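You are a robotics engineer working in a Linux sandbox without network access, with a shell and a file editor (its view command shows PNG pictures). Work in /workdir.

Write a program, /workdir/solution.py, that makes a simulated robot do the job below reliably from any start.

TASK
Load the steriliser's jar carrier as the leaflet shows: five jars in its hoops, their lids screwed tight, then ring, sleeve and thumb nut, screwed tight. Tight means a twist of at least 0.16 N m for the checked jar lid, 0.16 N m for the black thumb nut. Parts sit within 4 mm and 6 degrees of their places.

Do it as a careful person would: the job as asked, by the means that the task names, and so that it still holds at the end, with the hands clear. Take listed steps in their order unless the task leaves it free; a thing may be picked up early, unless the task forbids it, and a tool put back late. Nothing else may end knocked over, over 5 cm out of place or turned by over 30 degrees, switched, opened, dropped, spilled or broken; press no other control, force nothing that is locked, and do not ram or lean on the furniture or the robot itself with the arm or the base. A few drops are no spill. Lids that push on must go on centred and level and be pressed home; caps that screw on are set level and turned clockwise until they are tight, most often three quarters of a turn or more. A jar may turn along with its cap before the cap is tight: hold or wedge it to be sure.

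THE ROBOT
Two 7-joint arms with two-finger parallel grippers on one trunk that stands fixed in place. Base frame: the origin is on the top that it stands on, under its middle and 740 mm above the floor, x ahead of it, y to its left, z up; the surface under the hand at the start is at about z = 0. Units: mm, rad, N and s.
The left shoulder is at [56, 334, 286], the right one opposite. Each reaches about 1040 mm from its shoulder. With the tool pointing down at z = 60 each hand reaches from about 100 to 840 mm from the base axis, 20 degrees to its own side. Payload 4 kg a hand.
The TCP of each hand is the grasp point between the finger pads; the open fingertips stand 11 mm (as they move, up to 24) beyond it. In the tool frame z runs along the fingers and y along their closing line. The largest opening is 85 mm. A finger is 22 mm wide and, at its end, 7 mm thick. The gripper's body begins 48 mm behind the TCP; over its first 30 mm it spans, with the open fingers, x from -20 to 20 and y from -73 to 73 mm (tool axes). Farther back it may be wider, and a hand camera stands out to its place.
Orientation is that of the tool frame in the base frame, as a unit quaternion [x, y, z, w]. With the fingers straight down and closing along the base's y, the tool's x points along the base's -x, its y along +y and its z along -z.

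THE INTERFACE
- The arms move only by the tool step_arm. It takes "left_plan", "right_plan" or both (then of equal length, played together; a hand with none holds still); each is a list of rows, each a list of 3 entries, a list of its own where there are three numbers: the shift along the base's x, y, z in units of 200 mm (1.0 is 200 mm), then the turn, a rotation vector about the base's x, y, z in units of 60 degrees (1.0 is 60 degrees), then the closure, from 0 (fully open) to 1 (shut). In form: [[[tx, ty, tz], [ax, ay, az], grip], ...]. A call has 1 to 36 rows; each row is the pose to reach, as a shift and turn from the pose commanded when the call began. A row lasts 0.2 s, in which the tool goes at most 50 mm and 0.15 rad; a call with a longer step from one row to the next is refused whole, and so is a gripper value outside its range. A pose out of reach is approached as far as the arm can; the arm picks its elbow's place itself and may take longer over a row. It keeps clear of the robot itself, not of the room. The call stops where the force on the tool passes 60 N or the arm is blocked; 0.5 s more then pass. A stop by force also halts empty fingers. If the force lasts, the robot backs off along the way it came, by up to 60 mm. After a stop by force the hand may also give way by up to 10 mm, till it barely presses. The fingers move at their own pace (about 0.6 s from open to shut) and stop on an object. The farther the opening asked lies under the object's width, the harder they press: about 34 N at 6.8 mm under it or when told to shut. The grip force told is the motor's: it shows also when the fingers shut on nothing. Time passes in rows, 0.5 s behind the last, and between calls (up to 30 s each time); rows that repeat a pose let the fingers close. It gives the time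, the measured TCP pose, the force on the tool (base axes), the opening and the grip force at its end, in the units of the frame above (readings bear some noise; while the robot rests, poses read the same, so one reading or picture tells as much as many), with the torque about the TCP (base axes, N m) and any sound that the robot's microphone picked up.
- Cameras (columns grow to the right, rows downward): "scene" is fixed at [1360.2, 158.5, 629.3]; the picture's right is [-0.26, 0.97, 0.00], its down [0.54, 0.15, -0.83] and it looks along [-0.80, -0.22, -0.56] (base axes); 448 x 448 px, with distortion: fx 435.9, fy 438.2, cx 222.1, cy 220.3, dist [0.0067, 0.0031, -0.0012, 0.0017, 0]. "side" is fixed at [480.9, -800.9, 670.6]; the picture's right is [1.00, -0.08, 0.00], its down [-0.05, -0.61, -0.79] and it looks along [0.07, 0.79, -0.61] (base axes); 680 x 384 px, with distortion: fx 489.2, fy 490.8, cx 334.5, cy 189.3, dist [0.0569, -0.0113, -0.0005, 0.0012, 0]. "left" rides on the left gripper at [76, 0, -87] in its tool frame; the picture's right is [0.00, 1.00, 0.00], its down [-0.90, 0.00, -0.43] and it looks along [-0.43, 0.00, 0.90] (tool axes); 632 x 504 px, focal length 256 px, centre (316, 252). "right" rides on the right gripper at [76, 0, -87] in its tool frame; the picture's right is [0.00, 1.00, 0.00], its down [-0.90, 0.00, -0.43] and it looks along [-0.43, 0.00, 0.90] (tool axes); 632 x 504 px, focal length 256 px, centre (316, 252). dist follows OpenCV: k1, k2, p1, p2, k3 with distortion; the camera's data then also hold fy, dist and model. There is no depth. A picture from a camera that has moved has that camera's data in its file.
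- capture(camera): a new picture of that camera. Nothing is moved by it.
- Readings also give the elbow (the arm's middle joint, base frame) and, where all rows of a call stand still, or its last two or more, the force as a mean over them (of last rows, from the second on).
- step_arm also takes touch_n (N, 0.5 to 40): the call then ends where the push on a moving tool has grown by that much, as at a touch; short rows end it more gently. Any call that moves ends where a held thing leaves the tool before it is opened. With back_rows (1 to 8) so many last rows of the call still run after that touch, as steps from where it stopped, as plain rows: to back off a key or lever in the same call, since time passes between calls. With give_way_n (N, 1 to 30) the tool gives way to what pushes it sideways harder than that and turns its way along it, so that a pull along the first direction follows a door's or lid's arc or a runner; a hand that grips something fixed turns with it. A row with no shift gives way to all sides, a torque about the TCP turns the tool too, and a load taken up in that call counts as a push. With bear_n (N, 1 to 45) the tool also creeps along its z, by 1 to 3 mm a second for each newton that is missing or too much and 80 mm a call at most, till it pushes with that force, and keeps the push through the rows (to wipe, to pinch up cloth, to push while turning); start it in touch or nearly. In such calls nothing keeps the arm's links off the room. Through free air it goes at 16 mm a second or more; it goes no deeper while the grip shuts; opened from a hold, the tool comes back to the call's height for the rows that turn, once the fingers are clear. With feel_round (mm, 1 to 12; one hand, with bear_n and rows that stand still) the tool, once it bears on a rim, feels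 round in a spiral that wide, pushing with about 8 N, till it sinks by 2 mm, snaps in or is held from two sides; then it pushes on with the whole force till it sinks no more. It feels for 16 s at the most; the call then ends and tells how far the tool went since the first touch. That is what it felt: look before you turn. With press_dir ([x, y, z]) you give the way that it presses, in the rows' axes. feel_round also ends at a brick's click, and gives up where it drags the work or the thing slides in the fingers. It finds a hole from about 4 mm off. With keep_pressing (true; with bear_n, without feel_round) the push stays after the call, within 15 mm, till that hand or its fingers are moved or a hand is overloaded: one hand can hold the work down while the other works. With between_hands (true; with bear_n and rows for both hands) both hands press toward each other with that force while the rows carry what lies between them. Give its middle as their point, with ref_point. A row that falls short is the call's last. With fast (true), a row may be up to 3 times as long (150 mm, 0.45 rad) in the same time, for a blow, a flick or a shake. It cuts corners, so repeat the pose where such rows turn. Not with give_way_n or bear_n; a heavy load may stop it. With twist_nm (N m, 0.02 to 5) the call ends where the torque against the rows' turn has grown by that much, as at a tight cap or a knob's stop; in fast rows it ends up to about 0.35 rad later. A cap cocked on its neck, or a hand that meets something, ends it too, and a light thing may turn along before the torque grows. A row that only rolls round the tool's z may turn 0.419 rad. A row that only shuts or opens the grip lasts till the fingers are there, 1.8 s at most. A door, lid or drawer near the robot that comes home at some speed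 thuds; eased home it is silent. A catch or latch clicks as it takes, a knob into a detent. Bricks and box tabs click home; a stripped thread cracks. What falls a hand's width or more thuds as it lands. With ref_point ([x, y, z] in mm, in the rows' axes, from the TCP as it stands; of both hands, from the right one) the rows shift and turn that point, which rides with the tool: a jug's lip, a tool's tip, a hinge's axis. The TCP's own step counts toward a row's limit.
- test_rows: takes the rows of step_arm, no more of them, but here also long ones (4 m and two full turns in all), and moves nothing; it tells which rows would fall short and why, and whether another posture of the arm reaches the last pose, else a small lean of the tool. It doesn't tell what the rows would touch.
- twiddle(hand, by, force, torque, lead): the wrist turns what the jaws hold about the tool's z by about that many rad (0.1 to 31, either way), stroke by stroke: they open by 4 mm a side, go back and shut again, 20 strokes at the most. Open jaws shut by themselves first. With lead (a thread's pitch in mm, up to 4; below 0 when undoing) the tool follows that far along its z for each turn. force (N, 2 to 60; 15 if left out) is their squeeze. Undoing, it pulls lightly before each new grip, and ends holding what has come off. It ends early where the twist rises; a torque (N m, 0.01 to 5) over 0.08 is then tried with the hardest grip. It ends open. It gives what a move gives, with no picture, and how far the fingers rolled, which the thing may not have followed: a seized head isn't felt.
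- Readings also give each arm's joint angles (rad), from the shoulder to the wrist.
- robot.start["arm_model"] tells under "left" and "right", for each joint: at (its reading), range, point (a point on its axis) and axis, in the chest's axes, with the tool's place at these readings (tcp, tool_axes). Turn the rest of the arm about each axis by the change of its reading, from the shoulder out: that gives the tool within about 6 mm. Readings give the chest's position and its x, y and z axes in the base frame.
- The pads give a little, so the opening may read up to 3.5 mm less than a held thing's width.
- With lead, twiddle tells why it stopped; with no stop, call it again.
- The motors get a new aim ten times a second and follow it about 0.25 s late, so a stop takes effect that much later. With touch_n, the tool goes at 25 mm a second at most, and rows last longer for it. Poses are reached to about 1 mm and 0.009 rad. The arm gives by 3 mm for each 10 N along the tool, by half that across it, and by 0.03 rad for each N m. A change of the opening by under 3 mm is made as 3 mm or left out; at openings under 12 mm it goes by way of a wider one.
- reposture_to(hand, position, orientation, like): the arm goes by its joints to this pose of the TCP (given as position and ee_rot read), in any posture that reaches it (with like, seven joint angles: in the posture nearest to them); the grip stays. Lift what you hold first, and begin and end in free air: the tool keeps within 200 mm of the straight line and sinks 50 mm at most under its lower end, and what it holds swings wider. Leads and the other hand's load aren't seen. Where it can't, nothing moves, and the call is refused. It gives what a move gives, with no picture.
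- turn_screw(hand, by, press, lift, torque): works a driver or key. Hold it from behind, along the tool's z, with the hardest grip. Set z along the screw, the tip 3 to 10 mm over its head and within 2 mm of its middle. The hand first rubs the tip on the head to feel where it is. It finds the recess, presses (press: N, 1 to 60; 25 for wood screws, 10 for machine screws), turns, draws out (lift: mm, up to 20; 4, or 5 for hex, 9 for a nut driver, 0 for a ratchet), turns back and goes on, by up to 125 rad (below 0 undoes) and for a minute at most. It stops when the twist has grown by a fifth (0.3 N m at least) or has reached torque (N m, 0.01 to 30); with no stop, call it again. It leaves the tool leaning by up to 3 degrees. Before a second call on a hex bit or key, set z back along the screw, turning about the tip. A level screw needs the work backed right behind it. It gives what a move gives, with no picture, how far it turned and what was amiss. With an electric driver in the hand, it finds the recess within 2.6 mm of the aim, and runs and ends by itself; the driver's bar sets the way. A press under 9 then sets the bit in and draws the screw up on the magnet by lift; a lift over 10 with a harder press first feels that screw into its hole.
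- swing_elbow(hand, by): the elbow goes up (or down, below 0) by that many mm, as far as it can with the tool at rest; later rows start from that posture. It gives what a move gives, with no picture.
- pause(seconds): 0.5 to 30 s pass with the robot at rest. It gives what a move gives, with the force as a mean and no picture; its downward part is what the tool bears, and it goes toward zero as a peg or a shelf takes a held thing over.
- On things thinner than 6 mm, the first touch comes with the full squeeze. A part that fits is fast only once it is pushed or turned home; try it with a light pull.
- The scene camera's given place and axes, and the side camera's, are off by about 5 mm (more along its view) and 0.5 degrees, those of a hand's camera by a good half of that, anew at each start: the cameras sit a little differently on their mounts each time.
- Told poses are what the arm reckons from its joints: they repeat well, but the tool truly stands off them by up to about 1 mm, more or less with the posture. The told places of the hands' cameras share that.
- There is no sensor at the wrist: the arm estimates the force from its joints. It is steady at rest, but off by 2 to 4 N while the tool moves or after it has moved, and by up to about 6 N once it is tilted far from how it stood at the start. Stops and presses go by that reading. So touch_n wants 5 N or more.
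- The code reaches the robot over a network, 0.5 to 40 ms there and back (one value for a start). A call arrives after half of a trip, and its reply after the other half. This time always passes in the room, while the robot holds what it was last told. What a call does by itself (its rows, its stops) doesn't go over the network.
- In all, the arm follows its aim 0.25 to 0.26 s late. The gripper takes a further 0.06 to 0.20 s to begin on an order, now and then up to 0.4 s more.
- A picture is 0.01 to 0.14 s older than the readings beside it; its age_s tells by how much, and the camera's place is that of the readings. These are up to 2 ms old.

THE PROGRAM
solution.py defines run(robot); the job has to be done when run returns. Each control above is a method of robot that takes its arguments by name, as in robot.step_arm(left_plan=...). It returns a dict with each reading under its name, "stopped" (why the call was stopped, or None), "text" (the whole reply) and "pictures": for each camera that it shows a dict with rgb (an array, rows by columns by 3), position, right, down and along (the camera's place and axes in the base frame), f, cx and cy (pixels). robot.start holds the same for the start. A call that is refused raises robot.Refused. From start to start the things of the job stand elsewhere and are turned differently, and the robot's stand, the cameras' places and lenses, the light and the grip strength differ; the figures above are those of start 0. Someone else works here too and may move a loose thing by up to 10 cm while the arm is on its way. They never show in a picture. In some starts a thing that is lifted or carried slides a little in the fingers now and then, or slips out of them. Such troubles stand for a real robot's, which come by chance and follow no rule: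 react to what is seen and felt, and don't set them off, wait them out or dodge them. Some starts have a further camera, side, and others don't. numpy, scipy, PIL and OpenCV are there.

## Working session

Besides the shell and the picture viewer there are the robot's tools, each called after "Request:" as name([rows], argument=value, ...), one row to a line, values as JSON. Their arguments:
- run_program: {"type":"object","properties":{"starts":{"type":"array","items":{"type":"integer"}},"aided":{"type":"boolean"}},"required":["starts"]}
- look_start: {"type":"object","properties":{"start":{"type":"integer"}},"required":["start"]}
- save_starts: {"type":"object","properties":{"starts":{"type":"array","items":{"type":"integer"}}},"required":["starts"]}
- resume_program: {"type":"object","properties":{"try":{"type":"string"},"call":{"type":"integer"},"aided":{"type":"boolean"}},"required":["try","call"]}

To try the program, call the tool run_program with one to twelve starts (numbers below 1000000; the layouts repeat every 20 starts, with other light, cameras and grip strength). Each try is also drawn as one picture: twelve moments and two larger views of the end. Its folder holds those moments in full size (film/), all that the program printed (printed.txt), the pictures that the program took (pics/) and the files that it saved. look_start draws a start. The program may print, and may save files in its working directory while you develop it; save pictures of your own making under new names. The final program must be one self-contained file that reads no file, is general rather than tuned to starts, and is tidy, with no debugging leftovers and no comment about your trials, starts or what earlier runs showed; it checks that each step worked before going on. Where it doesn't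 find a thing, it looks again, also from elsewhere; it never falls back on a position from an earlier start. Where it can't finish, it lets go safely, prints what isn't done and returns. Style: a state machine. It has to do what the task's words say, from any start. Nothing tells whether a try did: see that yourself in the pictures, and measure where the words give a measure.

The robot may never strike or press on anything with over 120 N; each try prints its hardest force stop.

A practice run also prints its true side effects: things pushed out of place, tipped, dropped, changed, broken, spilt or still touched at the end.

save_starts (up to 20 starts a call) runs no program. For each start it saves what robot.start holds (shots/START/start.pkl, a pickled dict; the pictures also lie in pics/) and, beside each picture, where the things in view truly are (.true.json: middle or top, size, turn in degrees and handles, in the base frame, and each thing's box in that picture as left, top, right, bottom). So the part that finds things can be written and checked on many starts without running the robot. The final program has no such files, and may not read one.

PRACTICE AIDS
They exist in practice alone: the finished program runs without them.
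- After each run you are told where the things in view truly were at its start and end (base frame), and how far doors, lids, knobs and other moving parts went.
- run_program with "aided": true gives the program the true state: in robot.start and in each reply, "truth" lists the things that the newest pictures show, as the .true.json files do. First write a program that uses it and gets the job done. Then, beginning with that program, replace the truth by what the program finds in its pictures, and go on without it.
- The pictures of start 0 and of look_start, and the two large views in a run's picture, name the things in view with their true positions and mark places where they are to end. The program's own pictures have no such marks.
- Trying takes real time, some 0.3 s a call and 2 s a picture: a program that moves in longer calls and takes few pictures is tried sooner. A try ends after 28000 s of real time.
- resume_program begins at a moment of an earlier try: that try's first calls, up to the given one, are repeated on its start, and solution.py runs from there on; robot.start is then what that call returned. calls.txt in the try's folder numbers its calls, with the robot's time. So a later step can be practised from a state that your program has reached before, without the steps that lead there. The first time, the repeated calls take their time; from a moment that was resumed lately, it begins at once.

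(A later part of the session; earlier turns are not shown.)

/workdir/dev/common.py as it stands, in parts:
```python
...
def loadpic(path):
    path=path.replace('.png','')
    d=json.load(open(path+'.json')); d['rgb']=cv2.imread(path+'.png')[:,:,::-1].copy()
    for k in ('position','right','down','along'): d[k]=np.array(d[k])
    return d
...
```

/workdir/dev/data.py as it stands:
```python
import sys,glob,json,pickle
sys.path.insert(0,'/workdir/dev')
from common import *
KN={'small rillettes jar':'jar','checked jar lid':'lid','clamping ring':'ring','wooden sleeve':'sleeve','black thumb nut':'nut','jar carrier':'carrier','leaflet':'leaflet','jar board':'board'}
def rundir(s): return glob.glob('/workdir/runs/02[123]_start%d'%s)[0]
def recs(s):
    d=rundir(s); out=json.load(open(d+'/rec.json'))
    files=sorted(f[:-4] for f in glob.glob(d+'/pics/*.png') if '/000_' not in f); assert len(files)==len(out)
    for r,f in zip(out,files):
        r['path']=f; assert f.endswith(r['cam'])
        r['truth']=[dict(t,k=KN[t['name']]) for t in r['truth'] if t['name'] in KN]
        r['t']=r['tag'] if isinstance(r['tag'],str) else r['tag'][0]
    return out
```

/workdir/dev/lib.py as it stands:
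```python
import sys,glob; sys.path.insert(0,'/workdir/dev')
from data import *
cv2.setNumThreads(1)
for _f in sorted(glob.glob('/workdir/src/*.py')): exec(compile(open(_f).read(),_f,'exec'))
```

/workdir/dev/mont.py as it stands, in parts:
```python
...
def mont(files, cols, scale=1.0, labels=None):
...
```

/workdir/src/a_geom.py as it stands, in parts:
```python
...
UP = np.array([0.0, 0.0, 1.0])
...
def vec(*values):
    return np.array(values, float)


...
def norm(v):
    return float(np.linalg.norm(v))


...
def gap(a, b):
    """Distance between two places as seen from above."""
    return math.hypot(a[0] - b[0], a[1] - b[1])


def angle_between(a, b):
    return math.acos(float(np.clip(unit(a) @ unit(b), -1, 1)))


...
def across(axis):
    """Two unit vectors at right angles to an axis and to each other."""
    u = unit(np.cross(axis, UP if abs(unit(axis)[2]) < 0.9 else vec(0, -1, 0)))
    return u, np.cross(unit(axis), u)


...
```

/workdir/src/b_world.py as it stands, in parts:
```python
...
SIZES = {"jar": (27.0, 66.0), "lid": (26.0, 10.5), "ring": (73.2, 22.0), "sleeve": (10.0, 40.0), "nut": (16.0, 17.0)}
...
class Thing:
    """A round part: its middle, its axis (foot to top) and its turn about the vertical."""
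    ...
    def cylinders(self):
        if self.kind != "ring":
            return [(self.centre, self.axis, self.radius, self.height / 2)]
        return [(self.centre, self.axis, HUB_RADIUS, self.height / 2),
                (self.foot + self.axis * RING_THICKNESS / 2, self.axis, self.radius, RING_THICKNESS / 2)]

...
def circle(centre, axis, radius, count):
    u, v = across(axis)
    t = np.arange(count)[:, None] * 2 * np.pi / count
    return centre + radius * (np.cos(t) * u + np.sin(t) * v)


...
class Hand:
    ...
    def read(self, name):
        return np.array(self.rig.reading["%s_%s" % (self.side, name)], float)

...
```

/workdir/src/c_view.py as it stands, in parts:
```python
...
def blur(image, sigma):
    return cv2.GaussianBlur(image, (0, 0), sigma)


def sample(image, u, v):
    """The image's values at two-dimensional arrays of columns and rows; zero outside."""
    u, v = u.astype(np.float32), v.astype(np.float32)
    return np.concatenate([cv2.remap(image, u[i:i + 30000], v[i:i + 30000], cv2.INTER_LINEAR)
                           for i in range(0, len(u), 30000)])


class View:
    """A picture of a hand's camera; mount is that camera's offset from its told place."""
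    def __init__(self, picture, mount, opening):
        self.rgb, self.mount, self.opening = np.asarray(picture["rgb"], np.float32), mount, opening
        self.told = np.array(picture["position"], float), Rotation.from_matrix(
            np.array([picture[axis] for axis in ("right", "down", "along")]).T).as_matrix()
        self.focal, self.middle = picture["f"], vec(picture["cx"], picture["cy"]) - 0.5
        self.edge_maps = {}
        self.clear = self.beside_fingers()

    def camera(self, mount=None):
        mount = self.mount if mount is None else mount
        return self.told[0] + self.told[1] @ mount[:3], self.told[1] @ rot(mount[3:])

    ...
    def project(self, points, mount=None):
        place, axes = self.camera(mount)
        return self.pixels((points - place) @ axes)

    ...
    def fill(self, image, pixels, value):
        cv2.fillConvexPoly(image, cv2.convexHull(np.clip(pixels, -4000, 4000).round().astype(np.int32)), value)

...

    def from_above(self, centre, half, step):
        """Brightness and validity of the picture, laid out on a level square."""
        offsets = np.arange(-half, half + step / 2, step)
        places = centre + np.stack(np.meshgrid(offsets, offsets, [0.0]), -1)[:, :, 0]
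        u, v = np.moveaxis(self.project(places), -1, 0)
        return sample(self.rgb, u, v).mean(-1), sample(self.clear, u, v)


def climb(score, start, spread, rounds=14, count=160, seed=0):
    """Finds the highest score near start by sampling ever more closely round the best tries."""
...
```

```bash
cd /workdir; python3 - <<'E'
s=open('src/c_view.py').read()
s=s.replace('''    def from_above(self''','''    def edges(self, scale):
        """Slopes of light, redness and yellowness, and the run of edges, relative to the contrast round about."""
        if scale not in self.edge_maps:
            red, green, blue = np.moveaxis(blur(self.rgb, scale), -1, 0)
            light = (red + green + blue) / 3
            slopes = [np.gradient(layer)[::-1] for layer in (light, (red - green) / (light + 25),
                                                             (green - blue) / (light + 25))]
            slopes[0] = [slope / (light + 25) for slope in slopes[0]]
            maps, faint = [], (0.012 / scale) ** 2
            for x, y in slopes:
                contrast = np.sqrt(blur(x * x + y * y, 2.5 * scale) + faint)
                maps += [x / contrast, y / contrast]
            x, y = np.moveaxis(slopes, 1, 0)
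            contrast = blur((x * x + y * y).sum(0), 2.5 * scale) + 3 * faint
            maps += [(x * x - y * y).sum(0) / contrast / 2, (x * y).sum(0) / contrast]
            self.edge_maps[scale] = np.dstack(maps[:4]), np.dstack(maps[4:])
        return self.edge_maps[scale]

    def along_edges(self, points, tangents, scale, seen):
        """The four kinds of edge across short pieces of line (camera axes first), and their length in sight."""
        depth = np.maximum(points[2], 20)
        x, y = points[0] / depth, points[1] / depth
        nx, ny = tangents[1] - y * tangents[2], x * tangents[2] - tangents[0]
        length = np.sqrt(nx * nx + ny * ny) + 1e-6
        nx, ny = nx / length, ny / length
        u, v = x * self.focal + self.middle[0], y * self.focal + self.middle[1]
        a, b = (sample(maps, u, v) for maps in self.edges(scale))
        found = (a[..., 0] * nx + a[..., 1] * ny, a[..., 2] * nx + a[..., 3] * ny, b[..., 0] * nx + b[..., 1] * ny,
                 b[..., 2] * (nx * nx - ny * ny) + b[..., 3] * 2 * nx * ny)
        return found, sample(seen, u, v) * length * self.focal / depth * (points[2] > 20)

    def from_above(self''')
s=s.replace("u, v = u.astype(np.float32), v.astype(np.float32)","u, v = np.asarray(u, np.float32), np.asarray(v, np.float32)")
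s=s.replace('''self.focal, self.middle = picture["f"], vec(picture["cx"], picture["cy"]) - 0.5''','''self.focal, self.middle = float(picture["f"]), (float(picture["cx"]) - 0.5, float(picture["cy"]) - 0.5)''')
open('src/c_view.py','w').write(s)
E
cat > src/d_find.py <<'E'


# ---------------------------------------------------------------- the round parts, known by their outlines

NEAR, FAR, SIDE = range(3)


class Outline:
    """The edges of a round part.

    Each is given as (NEAR or FAR arc, or SIDE lines; height above the foot, or its span; radius; the end from
    which alone it shows, or 0; how light, redness and yellowness typically step outwards; how plain it is).
    """

    def __init__(self, height, edges, spacing):
        rows = []
        for arc, z, radius, end, *weights in edges:
            low, high = z if arc == SIDE else (z, z)
            count = max(int((high - low if arc == SIDE else 3.2 * radius) / spacing), 4)
            for t in (np.arange(count) + 0.5) / count:
                level = low + (high - low) * t - height / 2
                if arc == SIDE:
                    rows += [(level, radius, 0, way, 0, 0, way * (high - low) / count, end, *weights)
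                             for way in (-1, 1)]
                elif arc == NEAR:
                    rows += [(level, radius, 0, 2 * t - 1, 0, 2 / count, 0, end, *weights)]
                else:
                    rows += [(level, radius, 2 * np.pi * t, 1 - 2 * t, 2 * np.pi / count, -2 / count, 0, end, *weights)]
        self.table = np.array(rows, np.float32).T
        self.weights = self.table[8:]

    def pieces(self, view, centres, axes):
        """Points and tangents in the camera's axes, for many poses at once."""
        level, radius, angle, by_limb, sweep, sweep_by_limb, rise, end = self.table[:8]
        place, frame = view.camera()
        centres, axes = ((centres - place) @ frame).astype(np.float32), (axes @ frame).astype(np.float32)
        above = -(centres * axes).sum(1, keepdims=True)
        facing = -centres - above * axes + np.float32(1e-3)
        away = np.linalg.norm(facing, axis=1, keepdims=True)
        facing /= away
        centres, axes, facing, beside = (a.T[..., None] for a in (centres, axes, facing, np.cross(axes, facing)))
        limb = np.arccos(np.minimum(radius / away, 1))
        angle = angle + by_limb * limb
        cos, sin = radius * np.cos(angle), radius * np.sin(angle)
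        tangents = (cos * beside - sin * facing) * (sweep + sweep_by_limb * limb) + rise * axes * (limb > 0)
        return centres + level * axes + cos * facing + sin * beside, tangents * ((above - level) * end >= 0)
E
cat > dev/ds.py <<'E'
exec(open('/workdir/dev/lib.py').read())
def mounts(s): return pickle.load(open('/workdir/v/mount%d.pkl'%s,'rb'))
def tthing(t): 
    th=Thing(t['k'],t['centre']); th.centre[2]=np.mean(t['foot_top_z']); th.true_tilt=t['tilt']; th.tyaw=t['yaw']; return th
def close(s,kind=None):
    R=recs(s); M=mounts(s)
    for a,b in zip(R,R[1:]):
        if a['t']=='far' and b['t']=='near' and kind in (None,a['tag'][1]):
            c=[t for t in b['truth']+a['truth'] if t['k']==a['tag'][1]]
            t=min(c,key=lambda t:gap(t['centre'],a['tag'][2]))
            yield tthing(t),[View(loadpic(r['path']),M[r['cam']],85) for r in (a,b)],b['truth']
E
cat > dev/e1.py <<'E'
exec(open('/workdir/dev/ds.py').read())
kind=sys.argv[1]; Rr,Hh=SIZES[kind]; st=float(sys.argv[2])
rs=np.arange(1,Rr+5,st); zs=np.arange(-4,Hh+5,st)
acc=np.zeros((2,4,len(zs),len(rs))); den=np.zeros((2,1,len(zs),len(rs)))+1e-6
O=[Outline(Hh,[(arc,z,r,0,1,0,0,0) for z in zs for r in rs],1e9) for arc in (NEAR,FAR)]
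O=[Outline(Hh,[(arc,z,r,0,1,0,0,0) for z in zs for r in rs],1e9) for arc in (NEAR,FAR)]
import os
P=pickle.load(open('/workdir/v/poses.pkl','rb')) if os.path.exists('/workdir/v/poses.pkl') else {}
for s in range(20,40):
    for i,(t,V,T) in enumerate(close(s,kind)):
        if (s,kind,i) in P: t.centre,t.axis=P[s,kind,i]
        elif t.true_tilt>2: continue
        for v in V:
            for a,o in enumerate(O):
                p,tg=o.pieces(v,t.centre[None],t.axis[None]); p=p.reshape(3,-1,4); tg=tg.reshape(3,-1,4)
                f,l=v.along_edges(p,tg,0.7,v.clear)
                acc[a]+=(np.array(f)*l).sum(-1).reshape(4,len(zs),len(rs)); den[a]+=l.sum(-1).reshape(len(zs),len(rs))
m=acc/den; k=int(sys.argv[3]); ims=[]; lab=[]
for a in range(2):
    for c in range(4):
        x=m[a,c][::-1]; im=np.clip(np.dstack([1-x,1-abs(x),1+x])*255,0,255).astype(np.uint8); im=cv2.resize(im,None,fx=k,fy=k,interpolation=cv2.INTER_NEAREST)
        for r in range(5,int(rs[-1]),5): X=int(((r-rs[0])/st+.5)*k); im[::3,X]=0
        for z in range(0,int(zs[-1]),5): Y=int(((zs[-1]-z)/st+.5)*k); im[Y,::3]=0
        ims.append(cv2.copyMakeBorder(im,20,2,2,2,0)); lab.append(['near','far'][a]+' '+'LRYU'[c])
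cv2.imwrite('/workdir/v/%s.png'%kind,mont(ims,int(sys.argv[4]),1,lab))
E
(python3 dev/e1.py jar 0.5 3 8; python3 dev/e1.py sleeve 0.5 5 8; python3 dev/e1.py ring 0.5 2 4) & (python3 dev/e1.py lid 0.5 5 4; python3 dev/e1.py nut 0.5 5 8); wait
python3 -c "
import cv2,numpy as np
I=[cv2.imread('/workdir/v/%s.png'%k) for k in ('jar','lid','sleeve','nut','ring')]; W=max(i.shape[1] for i in I); print([i.shape for i in I])
P=[cv2.copyMakeBorder(i,0,4,0,W-i.shape[1],0) for i in I]
cv2.imwrite('/workdir/v/a.png',np.vstack(P[:2])); cv2.imwrite('/workdir/v/b.png',np.vstack(P[2:]))"
```

```text
[(472, 1520, 3), (434, 1216, 3), (512, 1152, 3), (282, 1632, 3), (292, 1256, 3)]
```

View /workdir/v/a.png

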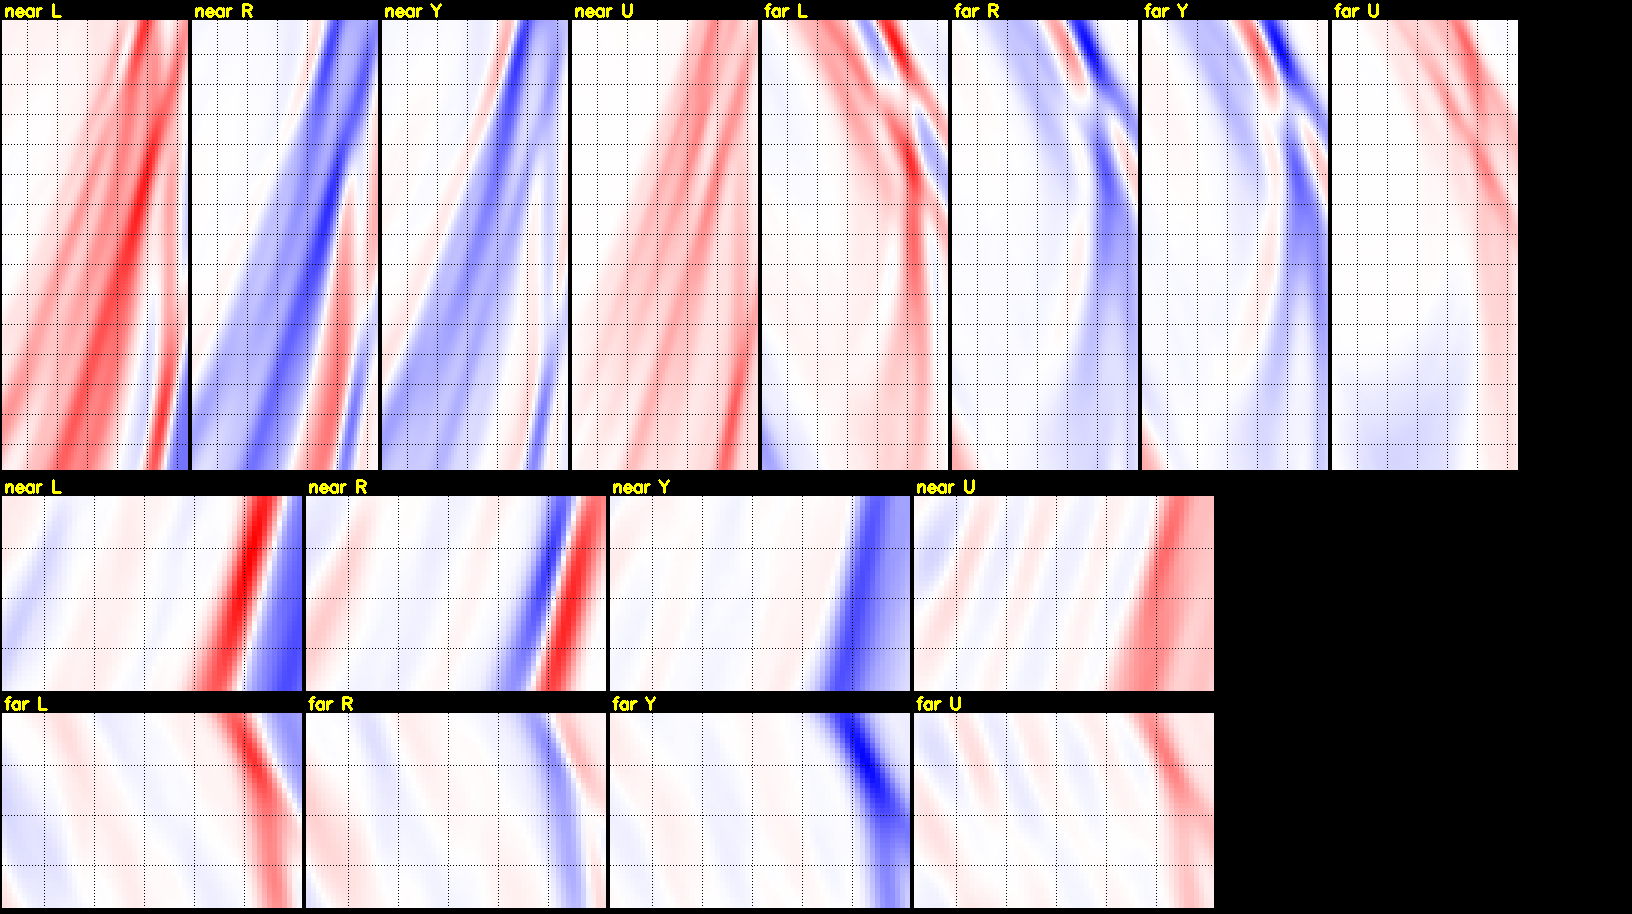

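View /workdir/v/b.png

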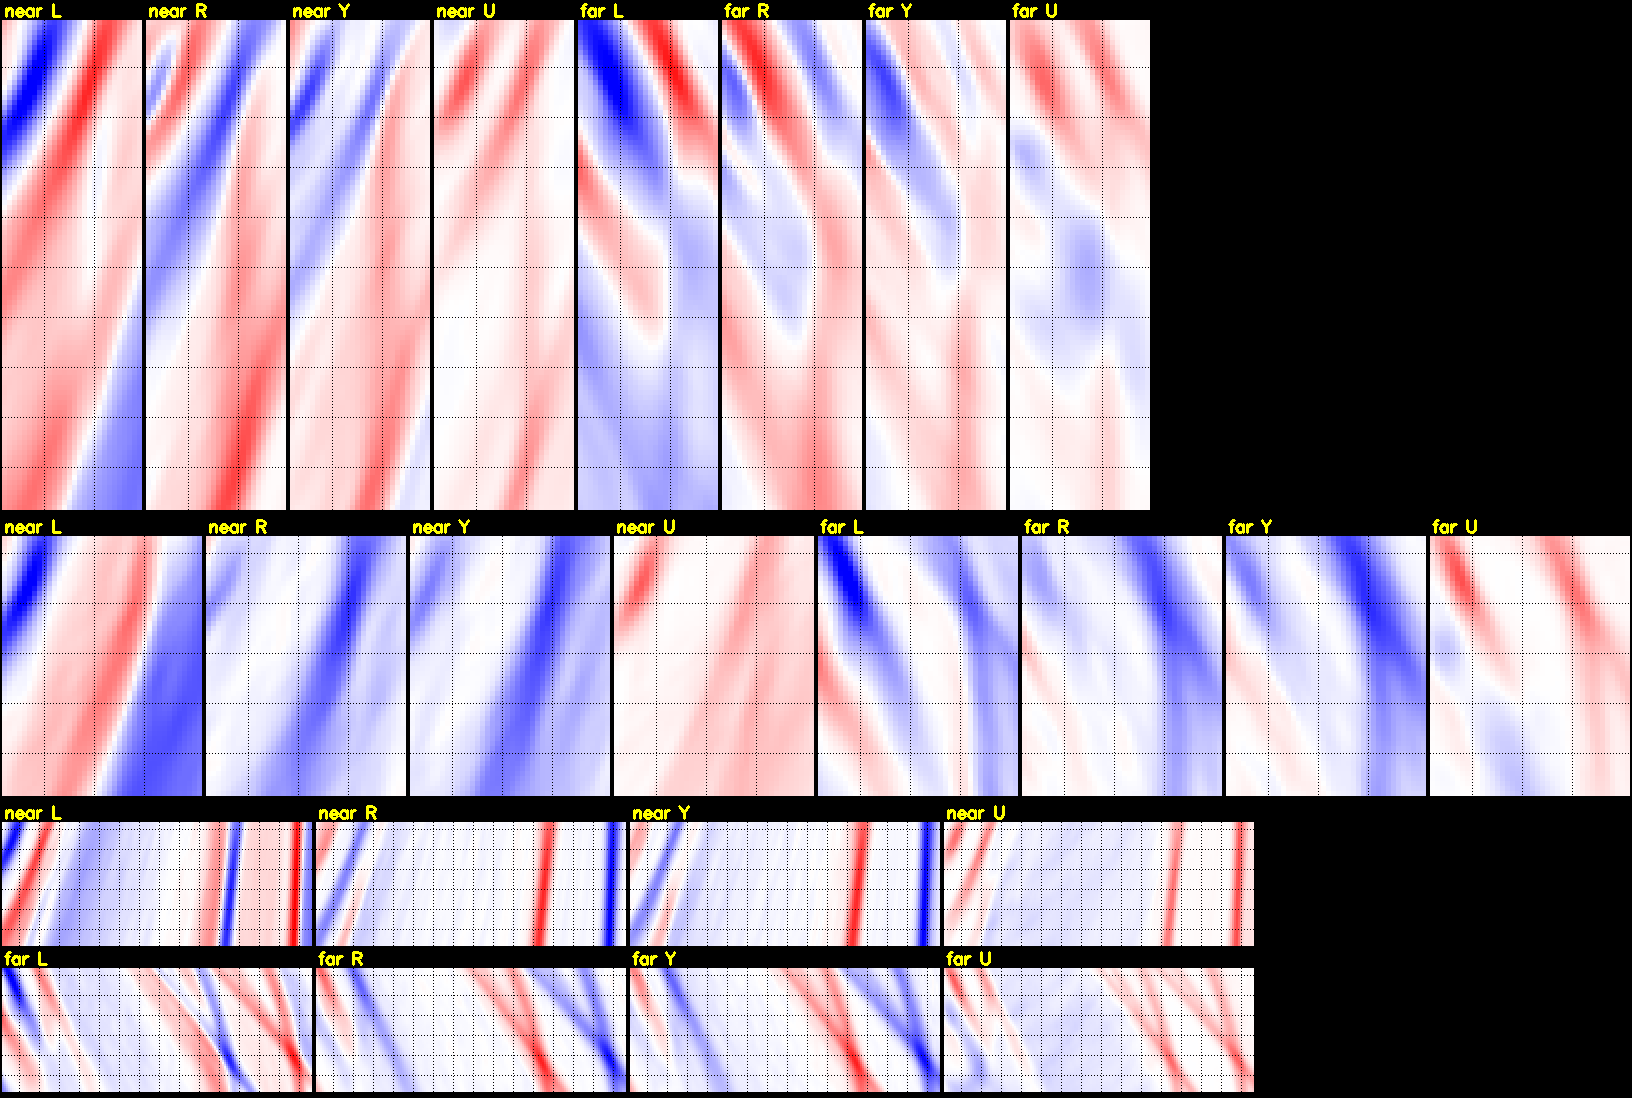

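```bash
cd /workdir; cat >> src/d_find.py <<'E'


#EDGES
EDGES = {
    "jar": [(NEAR, 66, 24, 0, .4, -.5, -.5, .3), (FAR, 66, 24, 1, .8, -.8, -.8, .5),
            (NEAR, 66, 21, 1, -.1, .1, .2, .2), (FAR, 66, 21, 1, -.3, .4, .5, .3),
            (FAR, 55, 23, 1, .6, -.2, -.2, .3), (NEAR, 55, 24, 0, .3, -.2, -.2, .3), (NEAR, 45, 24.5, 0, .8, -.8, -.2, .4),
            (NEAR, 5, 24.5, 0, .1, .3, .1, .2), (NEAR, 1, 26.5, 0, .6, -.4, -.4, .5), (FAR, 1, 26.5, -1, .1, -.2, -.2, .3),
            (SIDE, (3, 53), 27, 0, .1, -.2, -.3, .4), (SIDE, (6, 44), 24.5, 0, .1, .3, .1, .2), (SIDE, (57, 66), 24, 0, .1, -.3, -.4, .3)],
    "lid": [(NEAR, 10.5, 25.5, 1, .9, -.7, -.2, .5), (FAR, 10.5, 25.7, 1, .7, -.3, -.9, .4),
            (NEAR, 0, 26, 0, -.2, .9, -.5, .4), (FAR, 0, 26, -1, 0, .3, -.5, .3), (SIDE, (0, 10.5), 26, 0, -.3, .8, -.5, .4)],
    "sleeve": [(NEAR, 40, 4.6, 1, -1, .4, -.3, .6), (FAR, 40, 4.6, 1, -1, .7, -.1, .6),
               (NEAR, 40, 10, 0, .8, -.5, -.2, .4), (FAR, 40, 10, 1, .8, -.4, 0, .5),
               (NEAR, 0, 10, 0, .1, .6, .4, .4), (SIDE, (0, 40), 10, 0, -.2, .5, .4, .5)],
    "nut": [(NEAR, 17, 4, 1, -1, -.3, -.4, .6), (FAR, 17, 4, 1, -1, -.3, -.4, .6),
            (NEAR, 17, 15, 0, .4, -.6, -.6, .3), (FAR, 17, 15.5, 1, -.5, -.6, -.8, .4),
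            (NEAR, 0, 16, 0, -.6, -.3, -.4, .3), (SIDE, (0, 17), 16, 0, -.8, -.5, -.7, .5)],
    "ring": [(NEAR, 22, 4.5, 1, -1, .2, .1, .6), (FAR, 22, 4.5, 1, -1, .3, .2, .6),
             (NEAR, 22, 11, 1, .6, -.4, -.4, .4), (FAR, 22, 11, 1, .4, -.4, -.5, .4),
             (NEAR, 3, 58.3, 1, -.9, .8, .8, .5), (FAR, 3, 58.3, 1, -.9, .8, .8, .5),
             (NEAR, 3, 73.2, 1, .9, -.9, -.9, .6), (FAR, 3, 73.2, 1, .8, -.9, -.9, .6)]}
#END
OUTLINES = {(kind, fine): Outline(SIZES[kind][1], edges, SIZES[kind][0] / (8 if fine else 2.2))
            for kind, edges in EDGES.items() for fine in (False, True)}


def agreement(kind, sights, centres, axes, scale=0.7):
    """How well the pictures show a part's edges for each pose: about one where it is, zero elsewhere."""
    outline = OUTLINES[kind, scale < 1]
    total, usual = np.zeros(len(centres)), np.full(len(centres), 30.0)
    for view, seen in sights:
        pixels = view.project(centres)
        near = np.flatnonzero((np.abs(pixels / view.middle - 1) < 1.15).all(1))
        if len(near):
            found, length = view.along_edges(*outline.pieces(view, centres[near], axes[near]), scale, seen)
            total[near] += sum((edge * length) @ weight for edge, weight in zip(found, outline.weights))
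            usual[near] += length @ (outline.weights ** 2).sum(0)
    return total / usual


def freedom(shifts=(), turns=()):
    """The ways in which a pose may vary, each as long as it is likely to."""
    return np.array([np.r_[shift, 0, 0, 0] for shift in shifts] + [np.r_[0, 0, 0, turn] for turn in turns])


def fit(thing, sights, ways, scale=0.7, rounds=12, count=120):
    """The pose near the thing's that agrees best with the pictures, and how well."""
    def poses(tries):
        change = tries @ ways
        return thing.centre + change[:, :3], Rotation.from_rotvec(change[:, 3:]).apply(thing.axis)

    def score(tries):
        return agreement(thing.kind, sights, *poses(tries), scale) - 0.002 * (tries ** 2).sum(1)

    best, value = climb(score, np.zeros(len(ways)), np.ones(len(ways)), rounds, count)
    centres, axes = poses(best[None])
    return Thing(thing.kind, centres[0], axes[0], thing.spin), value


def in_sight(view, thing, others):
    """Where the picture shows neither the gripper nor anything that stands in front of the thing."""
    seen, lens = view.clear.copy(), view.camera()[0]
    for other in others:
        if norm(other.top - lens) < norm(thing.top - lens):
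            centre, axis, radius, half = other.cylinders()[0]
            rims = np.vstack([circle(centre + end * half * axis, axis, radius + 1, 16) for end in (-1, 1)])
            if ((rims - lens) @ view.camera()[1][:, 2]).min() > 20:
                view.fill(seen, view.project(rims), 0)
    return seen
E
cat > dev/e2.py <<'E'
# refine true poses with all views, then accumulate responses around each edge
exec(open('/workdir/dev/ds.py').read())
PF='/workdir/v/poses_%d.pkl'
I=np.eye(3); DZ=np.arange(-2,2.1,0.5); DR=np.arange(-1.5,1.6,0.25)
for s in map(int,sys.argv[1:]):
    R=[r for r in recs(s) if r['cam'] in('left','right')]; M=mounts(s); V=[View(loadpic(r['path']),M[r['cam']],85) for r in R]
    P=pickle.load(open(PF%s,'rb')) if os.path.exists(PF%s) else {}
    things={}
    for r,v in zip(R,V):
        for t in r['truth']:
            if t['k'] in SIZES:
                key=(t['k'],*t['centre']); e=things.setdefault(key,[tthing(t),[]])
                e[1].append((v,[tthing(o) for o in r['truth'] if o is not t and o['k'] in SIZES]))
    acc={}
    for key,(t,vs) in things.items():
        vs.sort(key=lambda a:norm(a[0].camera()[0]-t.centre))
        S=[(v,in_sight(v,t,o)) for v,o in vs]
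        S=[(v,m) for v,m in S if sample(m,*v.project(t.centre)[:,None,None])[0,0]>0.5][:10]
        if not S: continue
        if t.true_tilt>1:
            if key in P: t.centre,t.axis=P[key][:2]
            else:
                a=np.radians(np.arange(0,360,4)); tl=np.radians(t.true_tilt); ax=np.column_stack([np.sin(tl)*np.cos(a),np.sin(tl)*np.sin(a),np.cos(tl)+0*a])
                t.axis=ax[agreement(t.kind,S[:5],np.tile(t.centre,(90,1)),ax).argmax()]
            f,sc=fit(t,S[:5],freedom(I*0.7,np.array(across(t.axis))*0.02),rounds=8,count=64)
        else: f,sc=fit(t,S[:5],freedom(I[:2]*0.8),rounds=6,count=48)
        P[key]=(f.centre,f.axis,sc,t.true_tilt)
        for j,(arc,z,r,end,*w) in enumerate(EDGES[t.kind]):
            o=Outline(t.height,[(arc,z if arc==SIDE else z+dz,r+dr,end,1,0,0,0) for dz in DZ for dr in DR],t.radius/4)
            for v,m in S:
                p,tg=o.pieces(v,f.centre[None],f.axis[None]); n=len(DZ)*len(DR)
                ff,l=v.along_edges(p.reshape(3,n,-1),tg.reshape(3,n,-1),0.7,m)
                a=acc.setdefault((t.kind,j,t.true_tilt>60),np.zeros((5,n))); a[:4]+=(np.array(ff)*l).sum(-1); a[4]+=l.sum(-1)
    pickle.dump(P,open(PF%s,'wb')); pickle.dump(acc,open('/workdir/v/acc_%d.pkl'%s,'wb'))
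E
cat > dev/e3.py <<'E'
exec(open('/workdir/dev/ds.py').read())
DZ=np.arange(-2,2.1,0.5); DR=np.arange(-1.5,1.6,0.25); acc={}; PP={}
for s in range(20,40):
    for k,a in pickle.load(open('/workdir/v/acc_%d.pkl'%s,'rb')).items(): acc[k]=acc.get(k,0)+a
    for k,p in pickle.load(open('/workdir/v/poses_%d.pkl'%s,'rb')).items(): PP.setdefault(k[0],[]).append((*(p[0]-k[1:])[:2],p[2],p[3],np.degrees(angle_between(p[1],UP))))
for kind in EDGES:
    p=np.array(PP[kind]); print(kind,'sd',p[:,:2].std(0),'score',np.percentile(p[:,2],[0,5,50,95]),'tilted',[(int(a[3]),int(a[4]),round(a[2],1)) for a in p if a[3]>1][:12])
    for j,e in enumerate(EDGES[kind]):
        line='  %s %s %s'%('NFS'[e[0]],e[1],e[2])
        for ly in (False,True):
            a=acc.get((kind,j,ly))
            if a is None or a[4].mean()<30: continue
            m=(a[:4]/(a[4]+1e-6)).reshape(4,len(DZ),len(DR)); g=(m*np.array(e[4:])[:,None,None]).sum(0); iz,ir=np.unravel_index(g.argmax(),g.shape); ir0=g[4].argmax()
            line+=' | best %+.1f %+.2f (at z0: %+.2f) %s'%(DZ[iz],DR[ir],DR[ir0],m[:,4,ir0].round(1))
        print(line.replace('  ',' '))
E
time (python3 dev/e2.py $(seq 20 29) & python3 dev/e2.py $(seq 30 39); wait); python3 dev/e3.py
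```

```text
Traceback (most recent call last):
  File "/workdir/dev/e2.py", line 32, in <module>
    ff,l=v.along_edges(p.reshape(3,n,-1),tg.reshape(3,n,-1),0.7,m)
                       ~~~~~~~~~^^^^^^^^
ValueError: cannot reshape array of size 3807 into shape (3,117,newaxis)
Traceback (most recent call last):
  File "/workdir/dev/e2.py", line 32, in <module>
    ff,l=v.along_edges(p.reshape(3,n,-1),tg.reshape(3,n,-1),0.7,m)
                       ~~~~~~~~~^^^^^^^^
ValueError: cannot reshape array of size 3807 into shape (3,117,newaxis)

real	0m1.670s
user	0m2.589s
sys	0m0.612s
Traceback (most recent call last):
  File "/workdir/dev/e3.py", line 4, in <module>
    for k,a in pickle.load(open('/workdir/v/acc_%d.pkl'%s,'rb')).items(): acc[k]=acc.get(k,0)+a
                           ~~~~^^^^^^^^^^^^^^^^^^^^^^^^^^^^^^^^
FileNotFoundError: [Errno 2] No such file or directory: '/workdir/v/acc_20.pkl'
```

```bash
cd /workdir; python3 - <<'E'
s=open('dev/e2.py').read()
s=s.replace("o=Outline(t.height,[(arc,z if arc==SIDE else z+dz,r+dr,end,1,0,0,0) for dz in DZ for dr in DR],t.radius/4)",
"o=Outline(t.height,[(arc,z,r,end,1,0,0,0)],t.radius/4); n0=o.table.shape[1]; o.table=np.tile(o.table,len(DZ)*len(DR)); o.table[0]+=np.repeat(DZ,n0*len(DR)); o.table[1]+=np.tile(np.repeat(DR,n0),len(DZ))")
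open('dev/e2.py','w').write(s)
E
time (python3 dev/e2.py $(seq 20 29) & python3 dev/e2.py $(seq 30 39); wait); python3 dev/e3.py
```

```text
jar sd [0.93 0.67] score [0.55 0.95 1.27 1.47] tilted [(90, 92, np.float64(0.8)), (90, 89, np.float64(1.0)), (90, 91, np.float64(0.9)), (90, 91, np.float64(0.8)), (90, 87, np.float64(0.6)), (90, 89, np.float64(0.6))]
 N 66 24 | best +0.0 -0.50 (at z0: -0.50) [ 1. -0.8 -0.9 0.6] | best -1.5 -0.75 (at z0: -1.50) [0.3 0.1 0.2 0.3]
 F 66 24 | best +0.0 -0.50 (at z0: -0.50) [ 1.1 -1.1 -1.1 0.8] | best +0.0 +0.50 (at z0: +0.50) [ 0.5 -0.3 -0.4 0.6]
 N 66 21 | best -0.5 +0.25 (at z0: +0.25) [-0.  0.2 0.3 0.3] | best +1.5 +1.50 (at z0: +1.50) [ 0.2 -0.1 0.3 0.3]
 F 66 21 | best +0.5 -1.00 (at z0: -0.50) [-0.5 0.5 0.7 0.3] | best -2.0 +0.00 (at z0: -1.50) [-0.2 0.4 0.4 0.3]
 F 55 23 | best -2.0 -0.25 (at z0: -1.50) [ 0.4 -0.2 -0.1 0.4] | best +0.0 -1.50 (at z0: -1.50) [ 0.4 -0.1 -0.2 0.2]
 N 55 24 | best -2.0 -1.50 (at z0: -0.75) [ 0.6 -0.5 -0.5 0.4] | best +1.0 +1.25 (at z0: +1.25) [ 0.1 -0.  0.  0.1]
 N 45 24.5 | best -1.0 +0.00 (at z0: +0.25) [ 1.1 -0.9 -0.4 0.7] | best +0.0 +0.00 (at z0: +0.00) [ 0.8 -0.8 -0.5 0.5]
 N 5 24.5 | best +1.0 +0.00 (at z0: -0.25) [-0.2 0.7 0.3 0.2] | best -2.0 -1.50 (at z0: -0.75) [ 0.5 -0.2 -0.2 0.3]
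 N 1 26.5 | best +2.0 +0.50 (at z0: +0.00) [ 0.8 -0.7 -0.7 0.7] | best +0.5 +0.00 (at z0: +0.50) [ 0.4 -0.4 -0.4 0.3]
 F 1 26.5 | best +2.0 -1.50 (at z0: +1.50) [0.1 0. 0.1 0.1]
 S (3, 53) 27 | best -2.0 +0.25 (at z0: +0.25) [ 0.1 -0.4 -0.5 0.5] | best -1.5 +0.25 (at z0: +0.25) [ 0.1 -0.3 -0.5 0.6]
 S (6, 44) 24.5 | best -2.0 +0.25 (at z0: +0.25) [-0.1 0.4 0.1 0.4] | best -1.0 +0.25 (at z0: +0.25) [-0.  0.6 -0.  0.3]
 S (57, 66) 24 | best +2.0 -0.50 (at z0: -0.50) [ 1. -1. -0.9 0.7] | best -2.0 -1.50 (at z0: -1.50) [-0.4 0.1 -0.2 0.3]
lid sd [0.77 0.7 ] score [0.97 1.05 1.23 1.38] tilted [(24, 22, np.float64(1.2)), (21, 18, np.float64(1.3)), (17, 17, np.float64(1.2)), (17, 16, np.float64(1.3)), (23, 22, np.float64(1.3)), (22, 22, np.float64(1.2)), (20, 18, np.float64(1.4)), (23, 21, np.float64(1.2)), (22, 20, np.float64(1.3)), (28, 27, np.float64(1.2)), (27, 25, np.float64(1.2)), (22, 20, np.float64(1.3))]
 N 10.5 25.5 | best -0.5 +0.25 (at z0: +0.50) [ 1.2 -0.9 -0.5 0.7]
 F 10.5 25.7 | best +0.5 +0.00 (at z0: +0.25) [ 1. -0.4 -1.1 0.6]
 N 0 26 | best +1.0 +0.25 (at z0: -0.25) [-0.4 1. -0.6 0.6]
 F 0 26
 S (0, 10.5) 26 | best -2.0 +1.00 (at z0: +1.25) [ 0.1 0.7 -0.6 0.2]
sleeve sd [0.47 0.63] score [0.13 0.15 1.14 1.43] tilted [(90, 91, np.float64(0.1)), (90, 92, np.float64(0.1))]
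 N 40 4.6 | best -0.5 -0.25 (at z0: +0.00) [-1.2 0.6 -0.2 0.8] | best +1.0 +1.50 (at z0: +1.00) [ 0.5 -0.3 0.  0.2]
 F 40 4.6 | best -1.0 -0.25 (at z0: -0.50) [-1.1 0.7 -0.  0.7] | best -2.0 +1.25 (at z0: -1.50) [-0.4 0.2 -0.1 0.1]
 N 40 10 | best +0.0 +0.00 (at z0: +0.00) [ 1.1 -0.8 -0.6 0.7] | best +0.0 -0.25 (at z0: -0.25) [ 0.4 -0.2 -0.  0.1]
 F 40 10 | best +0.0 +0.25 (at z0: +0.25) [ 1. -0.5 -0.2 0.7] | best -1.0 +1.50 (at z0: +1.25) [-0.2 0.1 -0.1 -0. ]
 N 0 10 | best +0.0 -0.25 (at z0: -0.25) [-0.5 0.7 0.6 0.5] | best +1.5 -1.50 (at z0: +0.25) [-0.1 0.2 0.1 0. ]
 S (0, 40) 10 | best -2.0 -0.25 (at z0: -0.25) [-0.1 0.4 0.4 0.5] | best +0.5 -0.25 (at z0: -0.50) [ 0.  0.1 0.1 -0.1]
nut sd [0.84 0.87] score [0.8  0.81 1.03 1.12] tilted [(24, 23, np.float64(0.8)), (21, 19, np.float64(1.1))]
 N 17 4 | best +0.5 -0.25 (at z0: -0.25) [-1.1 -0.3 -0.5 0.7]
 F 17 4 | best +0.5 -0.25 (at z0: +0.00) [-1.2 -0.3 -0.5 0.7]
 N 17 15 | best -2.0 -0.25 (at z0: +0.25) [ 0.3 -0.7 -0.6 0.3]
 F 17 15.5 | best -1.5 -0.25 (at z0: -0.75) [-0.7 -0.7 -0.8 0.6]
 N 0 16 | best +2.0 -1.00 (at z0: -1.50) [-0.6 -0.3 -0.4 0.3]
 S (0, 17) 16 | best +2.0 -0.75 (at z0: -0.75) [-0.7 -0.5 -0.6 0.5]
ring sd [0.77 0.82] score [0.66 0.68 0.8  0.92] tilted []
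 N 22 4.5 | best +0.5 -1.00 (at z0: -1.25) [-1.  0.2 0.  0.6]
 F 22 4.5 | best +1.0 -0.75 (at z0: -0.25) [-1.  0.2 0.1 0.6]
 N 22 11 | best +0.5 +0.00 (at z0: -0.25) [ 0.8 -0.5 -0.4 0.5]
 F 22 11 | best +0.5 +0.50 (at z0: +0.75) [ 0.6 -0.7 -0.7 0.4]
 N 3 58.3 | best +0.0 -1.25 (at z0: -1.25) [-0.8 0.8 0.8 0.5]
 F 3 58.3 | best +0.5 -0.75 (at z0: -0.50) [-0.9 0.8 0.8 0.6]
 N 3 73.2 | best +0.5 +0.75 (at z0: +0.75) [ 0.9 -1. -1.  0.7]
 F 3 73.2 | best +1.0 +0.75 (at z0: +1.25) [ 0.8 -1. -1.  0.6]
real	0m24.441s
user	0m45.470s
sys	0m1.785s
```

```bash
cd /workdir; cat > dev/crop2.py <<'E'
exec(open('/workdir/dev/ds.py').read())
ims=[];lab=[]
for s,kind,half,n in ((21,'sleeve',45,8),(30,'sleeve',45,8),(28,'jar',62,8),(38,'jar',62,8),(36,'jar',62,8)):
    M=mounts(s); c=[]
    for r in recs(s):
        if r['cam'] not in M: continue
        for t in r['truth']:
            if t['k']==kind and t['tilt']>60:
                d=loadpic(r['path']); v=View(d,M[r['cam']],85); P=np.array(t['centre']); u=v.project(P)
                if sample(v.clear,*u[:,None,None])[0,0]<.5: continue
                k=half*d['f']/((P-d['position'])@d['along']); A=np.array([[k/90,0,u[0]-k],[0,k/90,u[1]-k]])
                c.append((cv2.warpAffine(d['rgb'][:,:,::-1].copy(),A,(180,180),flags=cv2.INTER_CUBIC|cv2.WARP_INVERSE_MAP),'%d %s'%(s,r['t'][:4]))); y=t
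    print(s,y,[ (k,p[1].round(2)) for k,p in pickle.load(open('/workdir/v/poses_%d.pkl'%s,'rb')).items() if p[3]>60])
    c=(c+[(np.zeros((180,180,3),np.uint8),'')]*8)[:n]; ims+=[a for a,b in c]; lab+=[b for a,b in c]
cv2.imwrite('/workdir/v/a.png',mont(ims,8,1,lab))
E
python3 dev/crop2.py
```

```text
21 {'name': 'wooden sleeve', 'centre': [923.0, 128.0, 9.0], 'size': [20.0, 20.0, 40.0], 'yaw': -119.0, 'tilt': 90, 'foot_top_z': [-4.0, 22.0], 'k': 'sleeve'} [(('sleeve', 923.0, 128.0, 9.0), array([ 0.38,  0.92, -0.02]))]
30 {'name': 'wooden sleeve', 'centre': [753.0, 236.0, 9.0], 'size': [20.0, 20.0, 40.0], 'yaw': -46.0, 'tilt': 90, 'foot_top_z': [-4.0, 22.0], 'k': 'sleeve'} [(('jar', 214.0, -329.0, 27.0), array([-0.69, -0.72,  0.01])), (('sleeve', 753.0, 236.0, 9.0), array([-0.13,  0.99, -0.05]))]
28 {'name': 'small rillettes jar', 'centre': [287.0, -395.0, 27.0], 'size': [54.0, 54.0, 66.0], 'yaw': -49.0, 'tilt': 90, 'foot_top_z': [-4.0, 58.0], 'k': 'jar'} [(('jar', 287.0, -395.0, 27.0), array([-0.75, -0.67, -0.03]))]
38 {'name': 'small rillettes jar', 'centre': [244.0, -362.0, 27.0], 'size': [54.0, 54.0, 66.0], 'yaw': 140.0, 'tilt': 90, 'foot_top_z': [-10.0, 63.0], 'k': 'jar'} [(('jar', 244.0, -362.0, 27.0), array([-0.74, -0.67,  0.04])), (('jar', 172.0, -291.0, 27.0), array([0.71, 0.7 , 0.01]))]
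36 {'name': 'small rillettes jar', 'centre': [258.0, -370.0, 27.0], 'size': [54.0, 54.0, 66.0], 'yaw': -41.0, 'tilt': 90, 'foot_top_z': [-4.0, 58.0], 'k': 'jar'} [(('jar', 258.0, -370.0, 27.0), array([-0.65, -0.76, -0.03]))]
```

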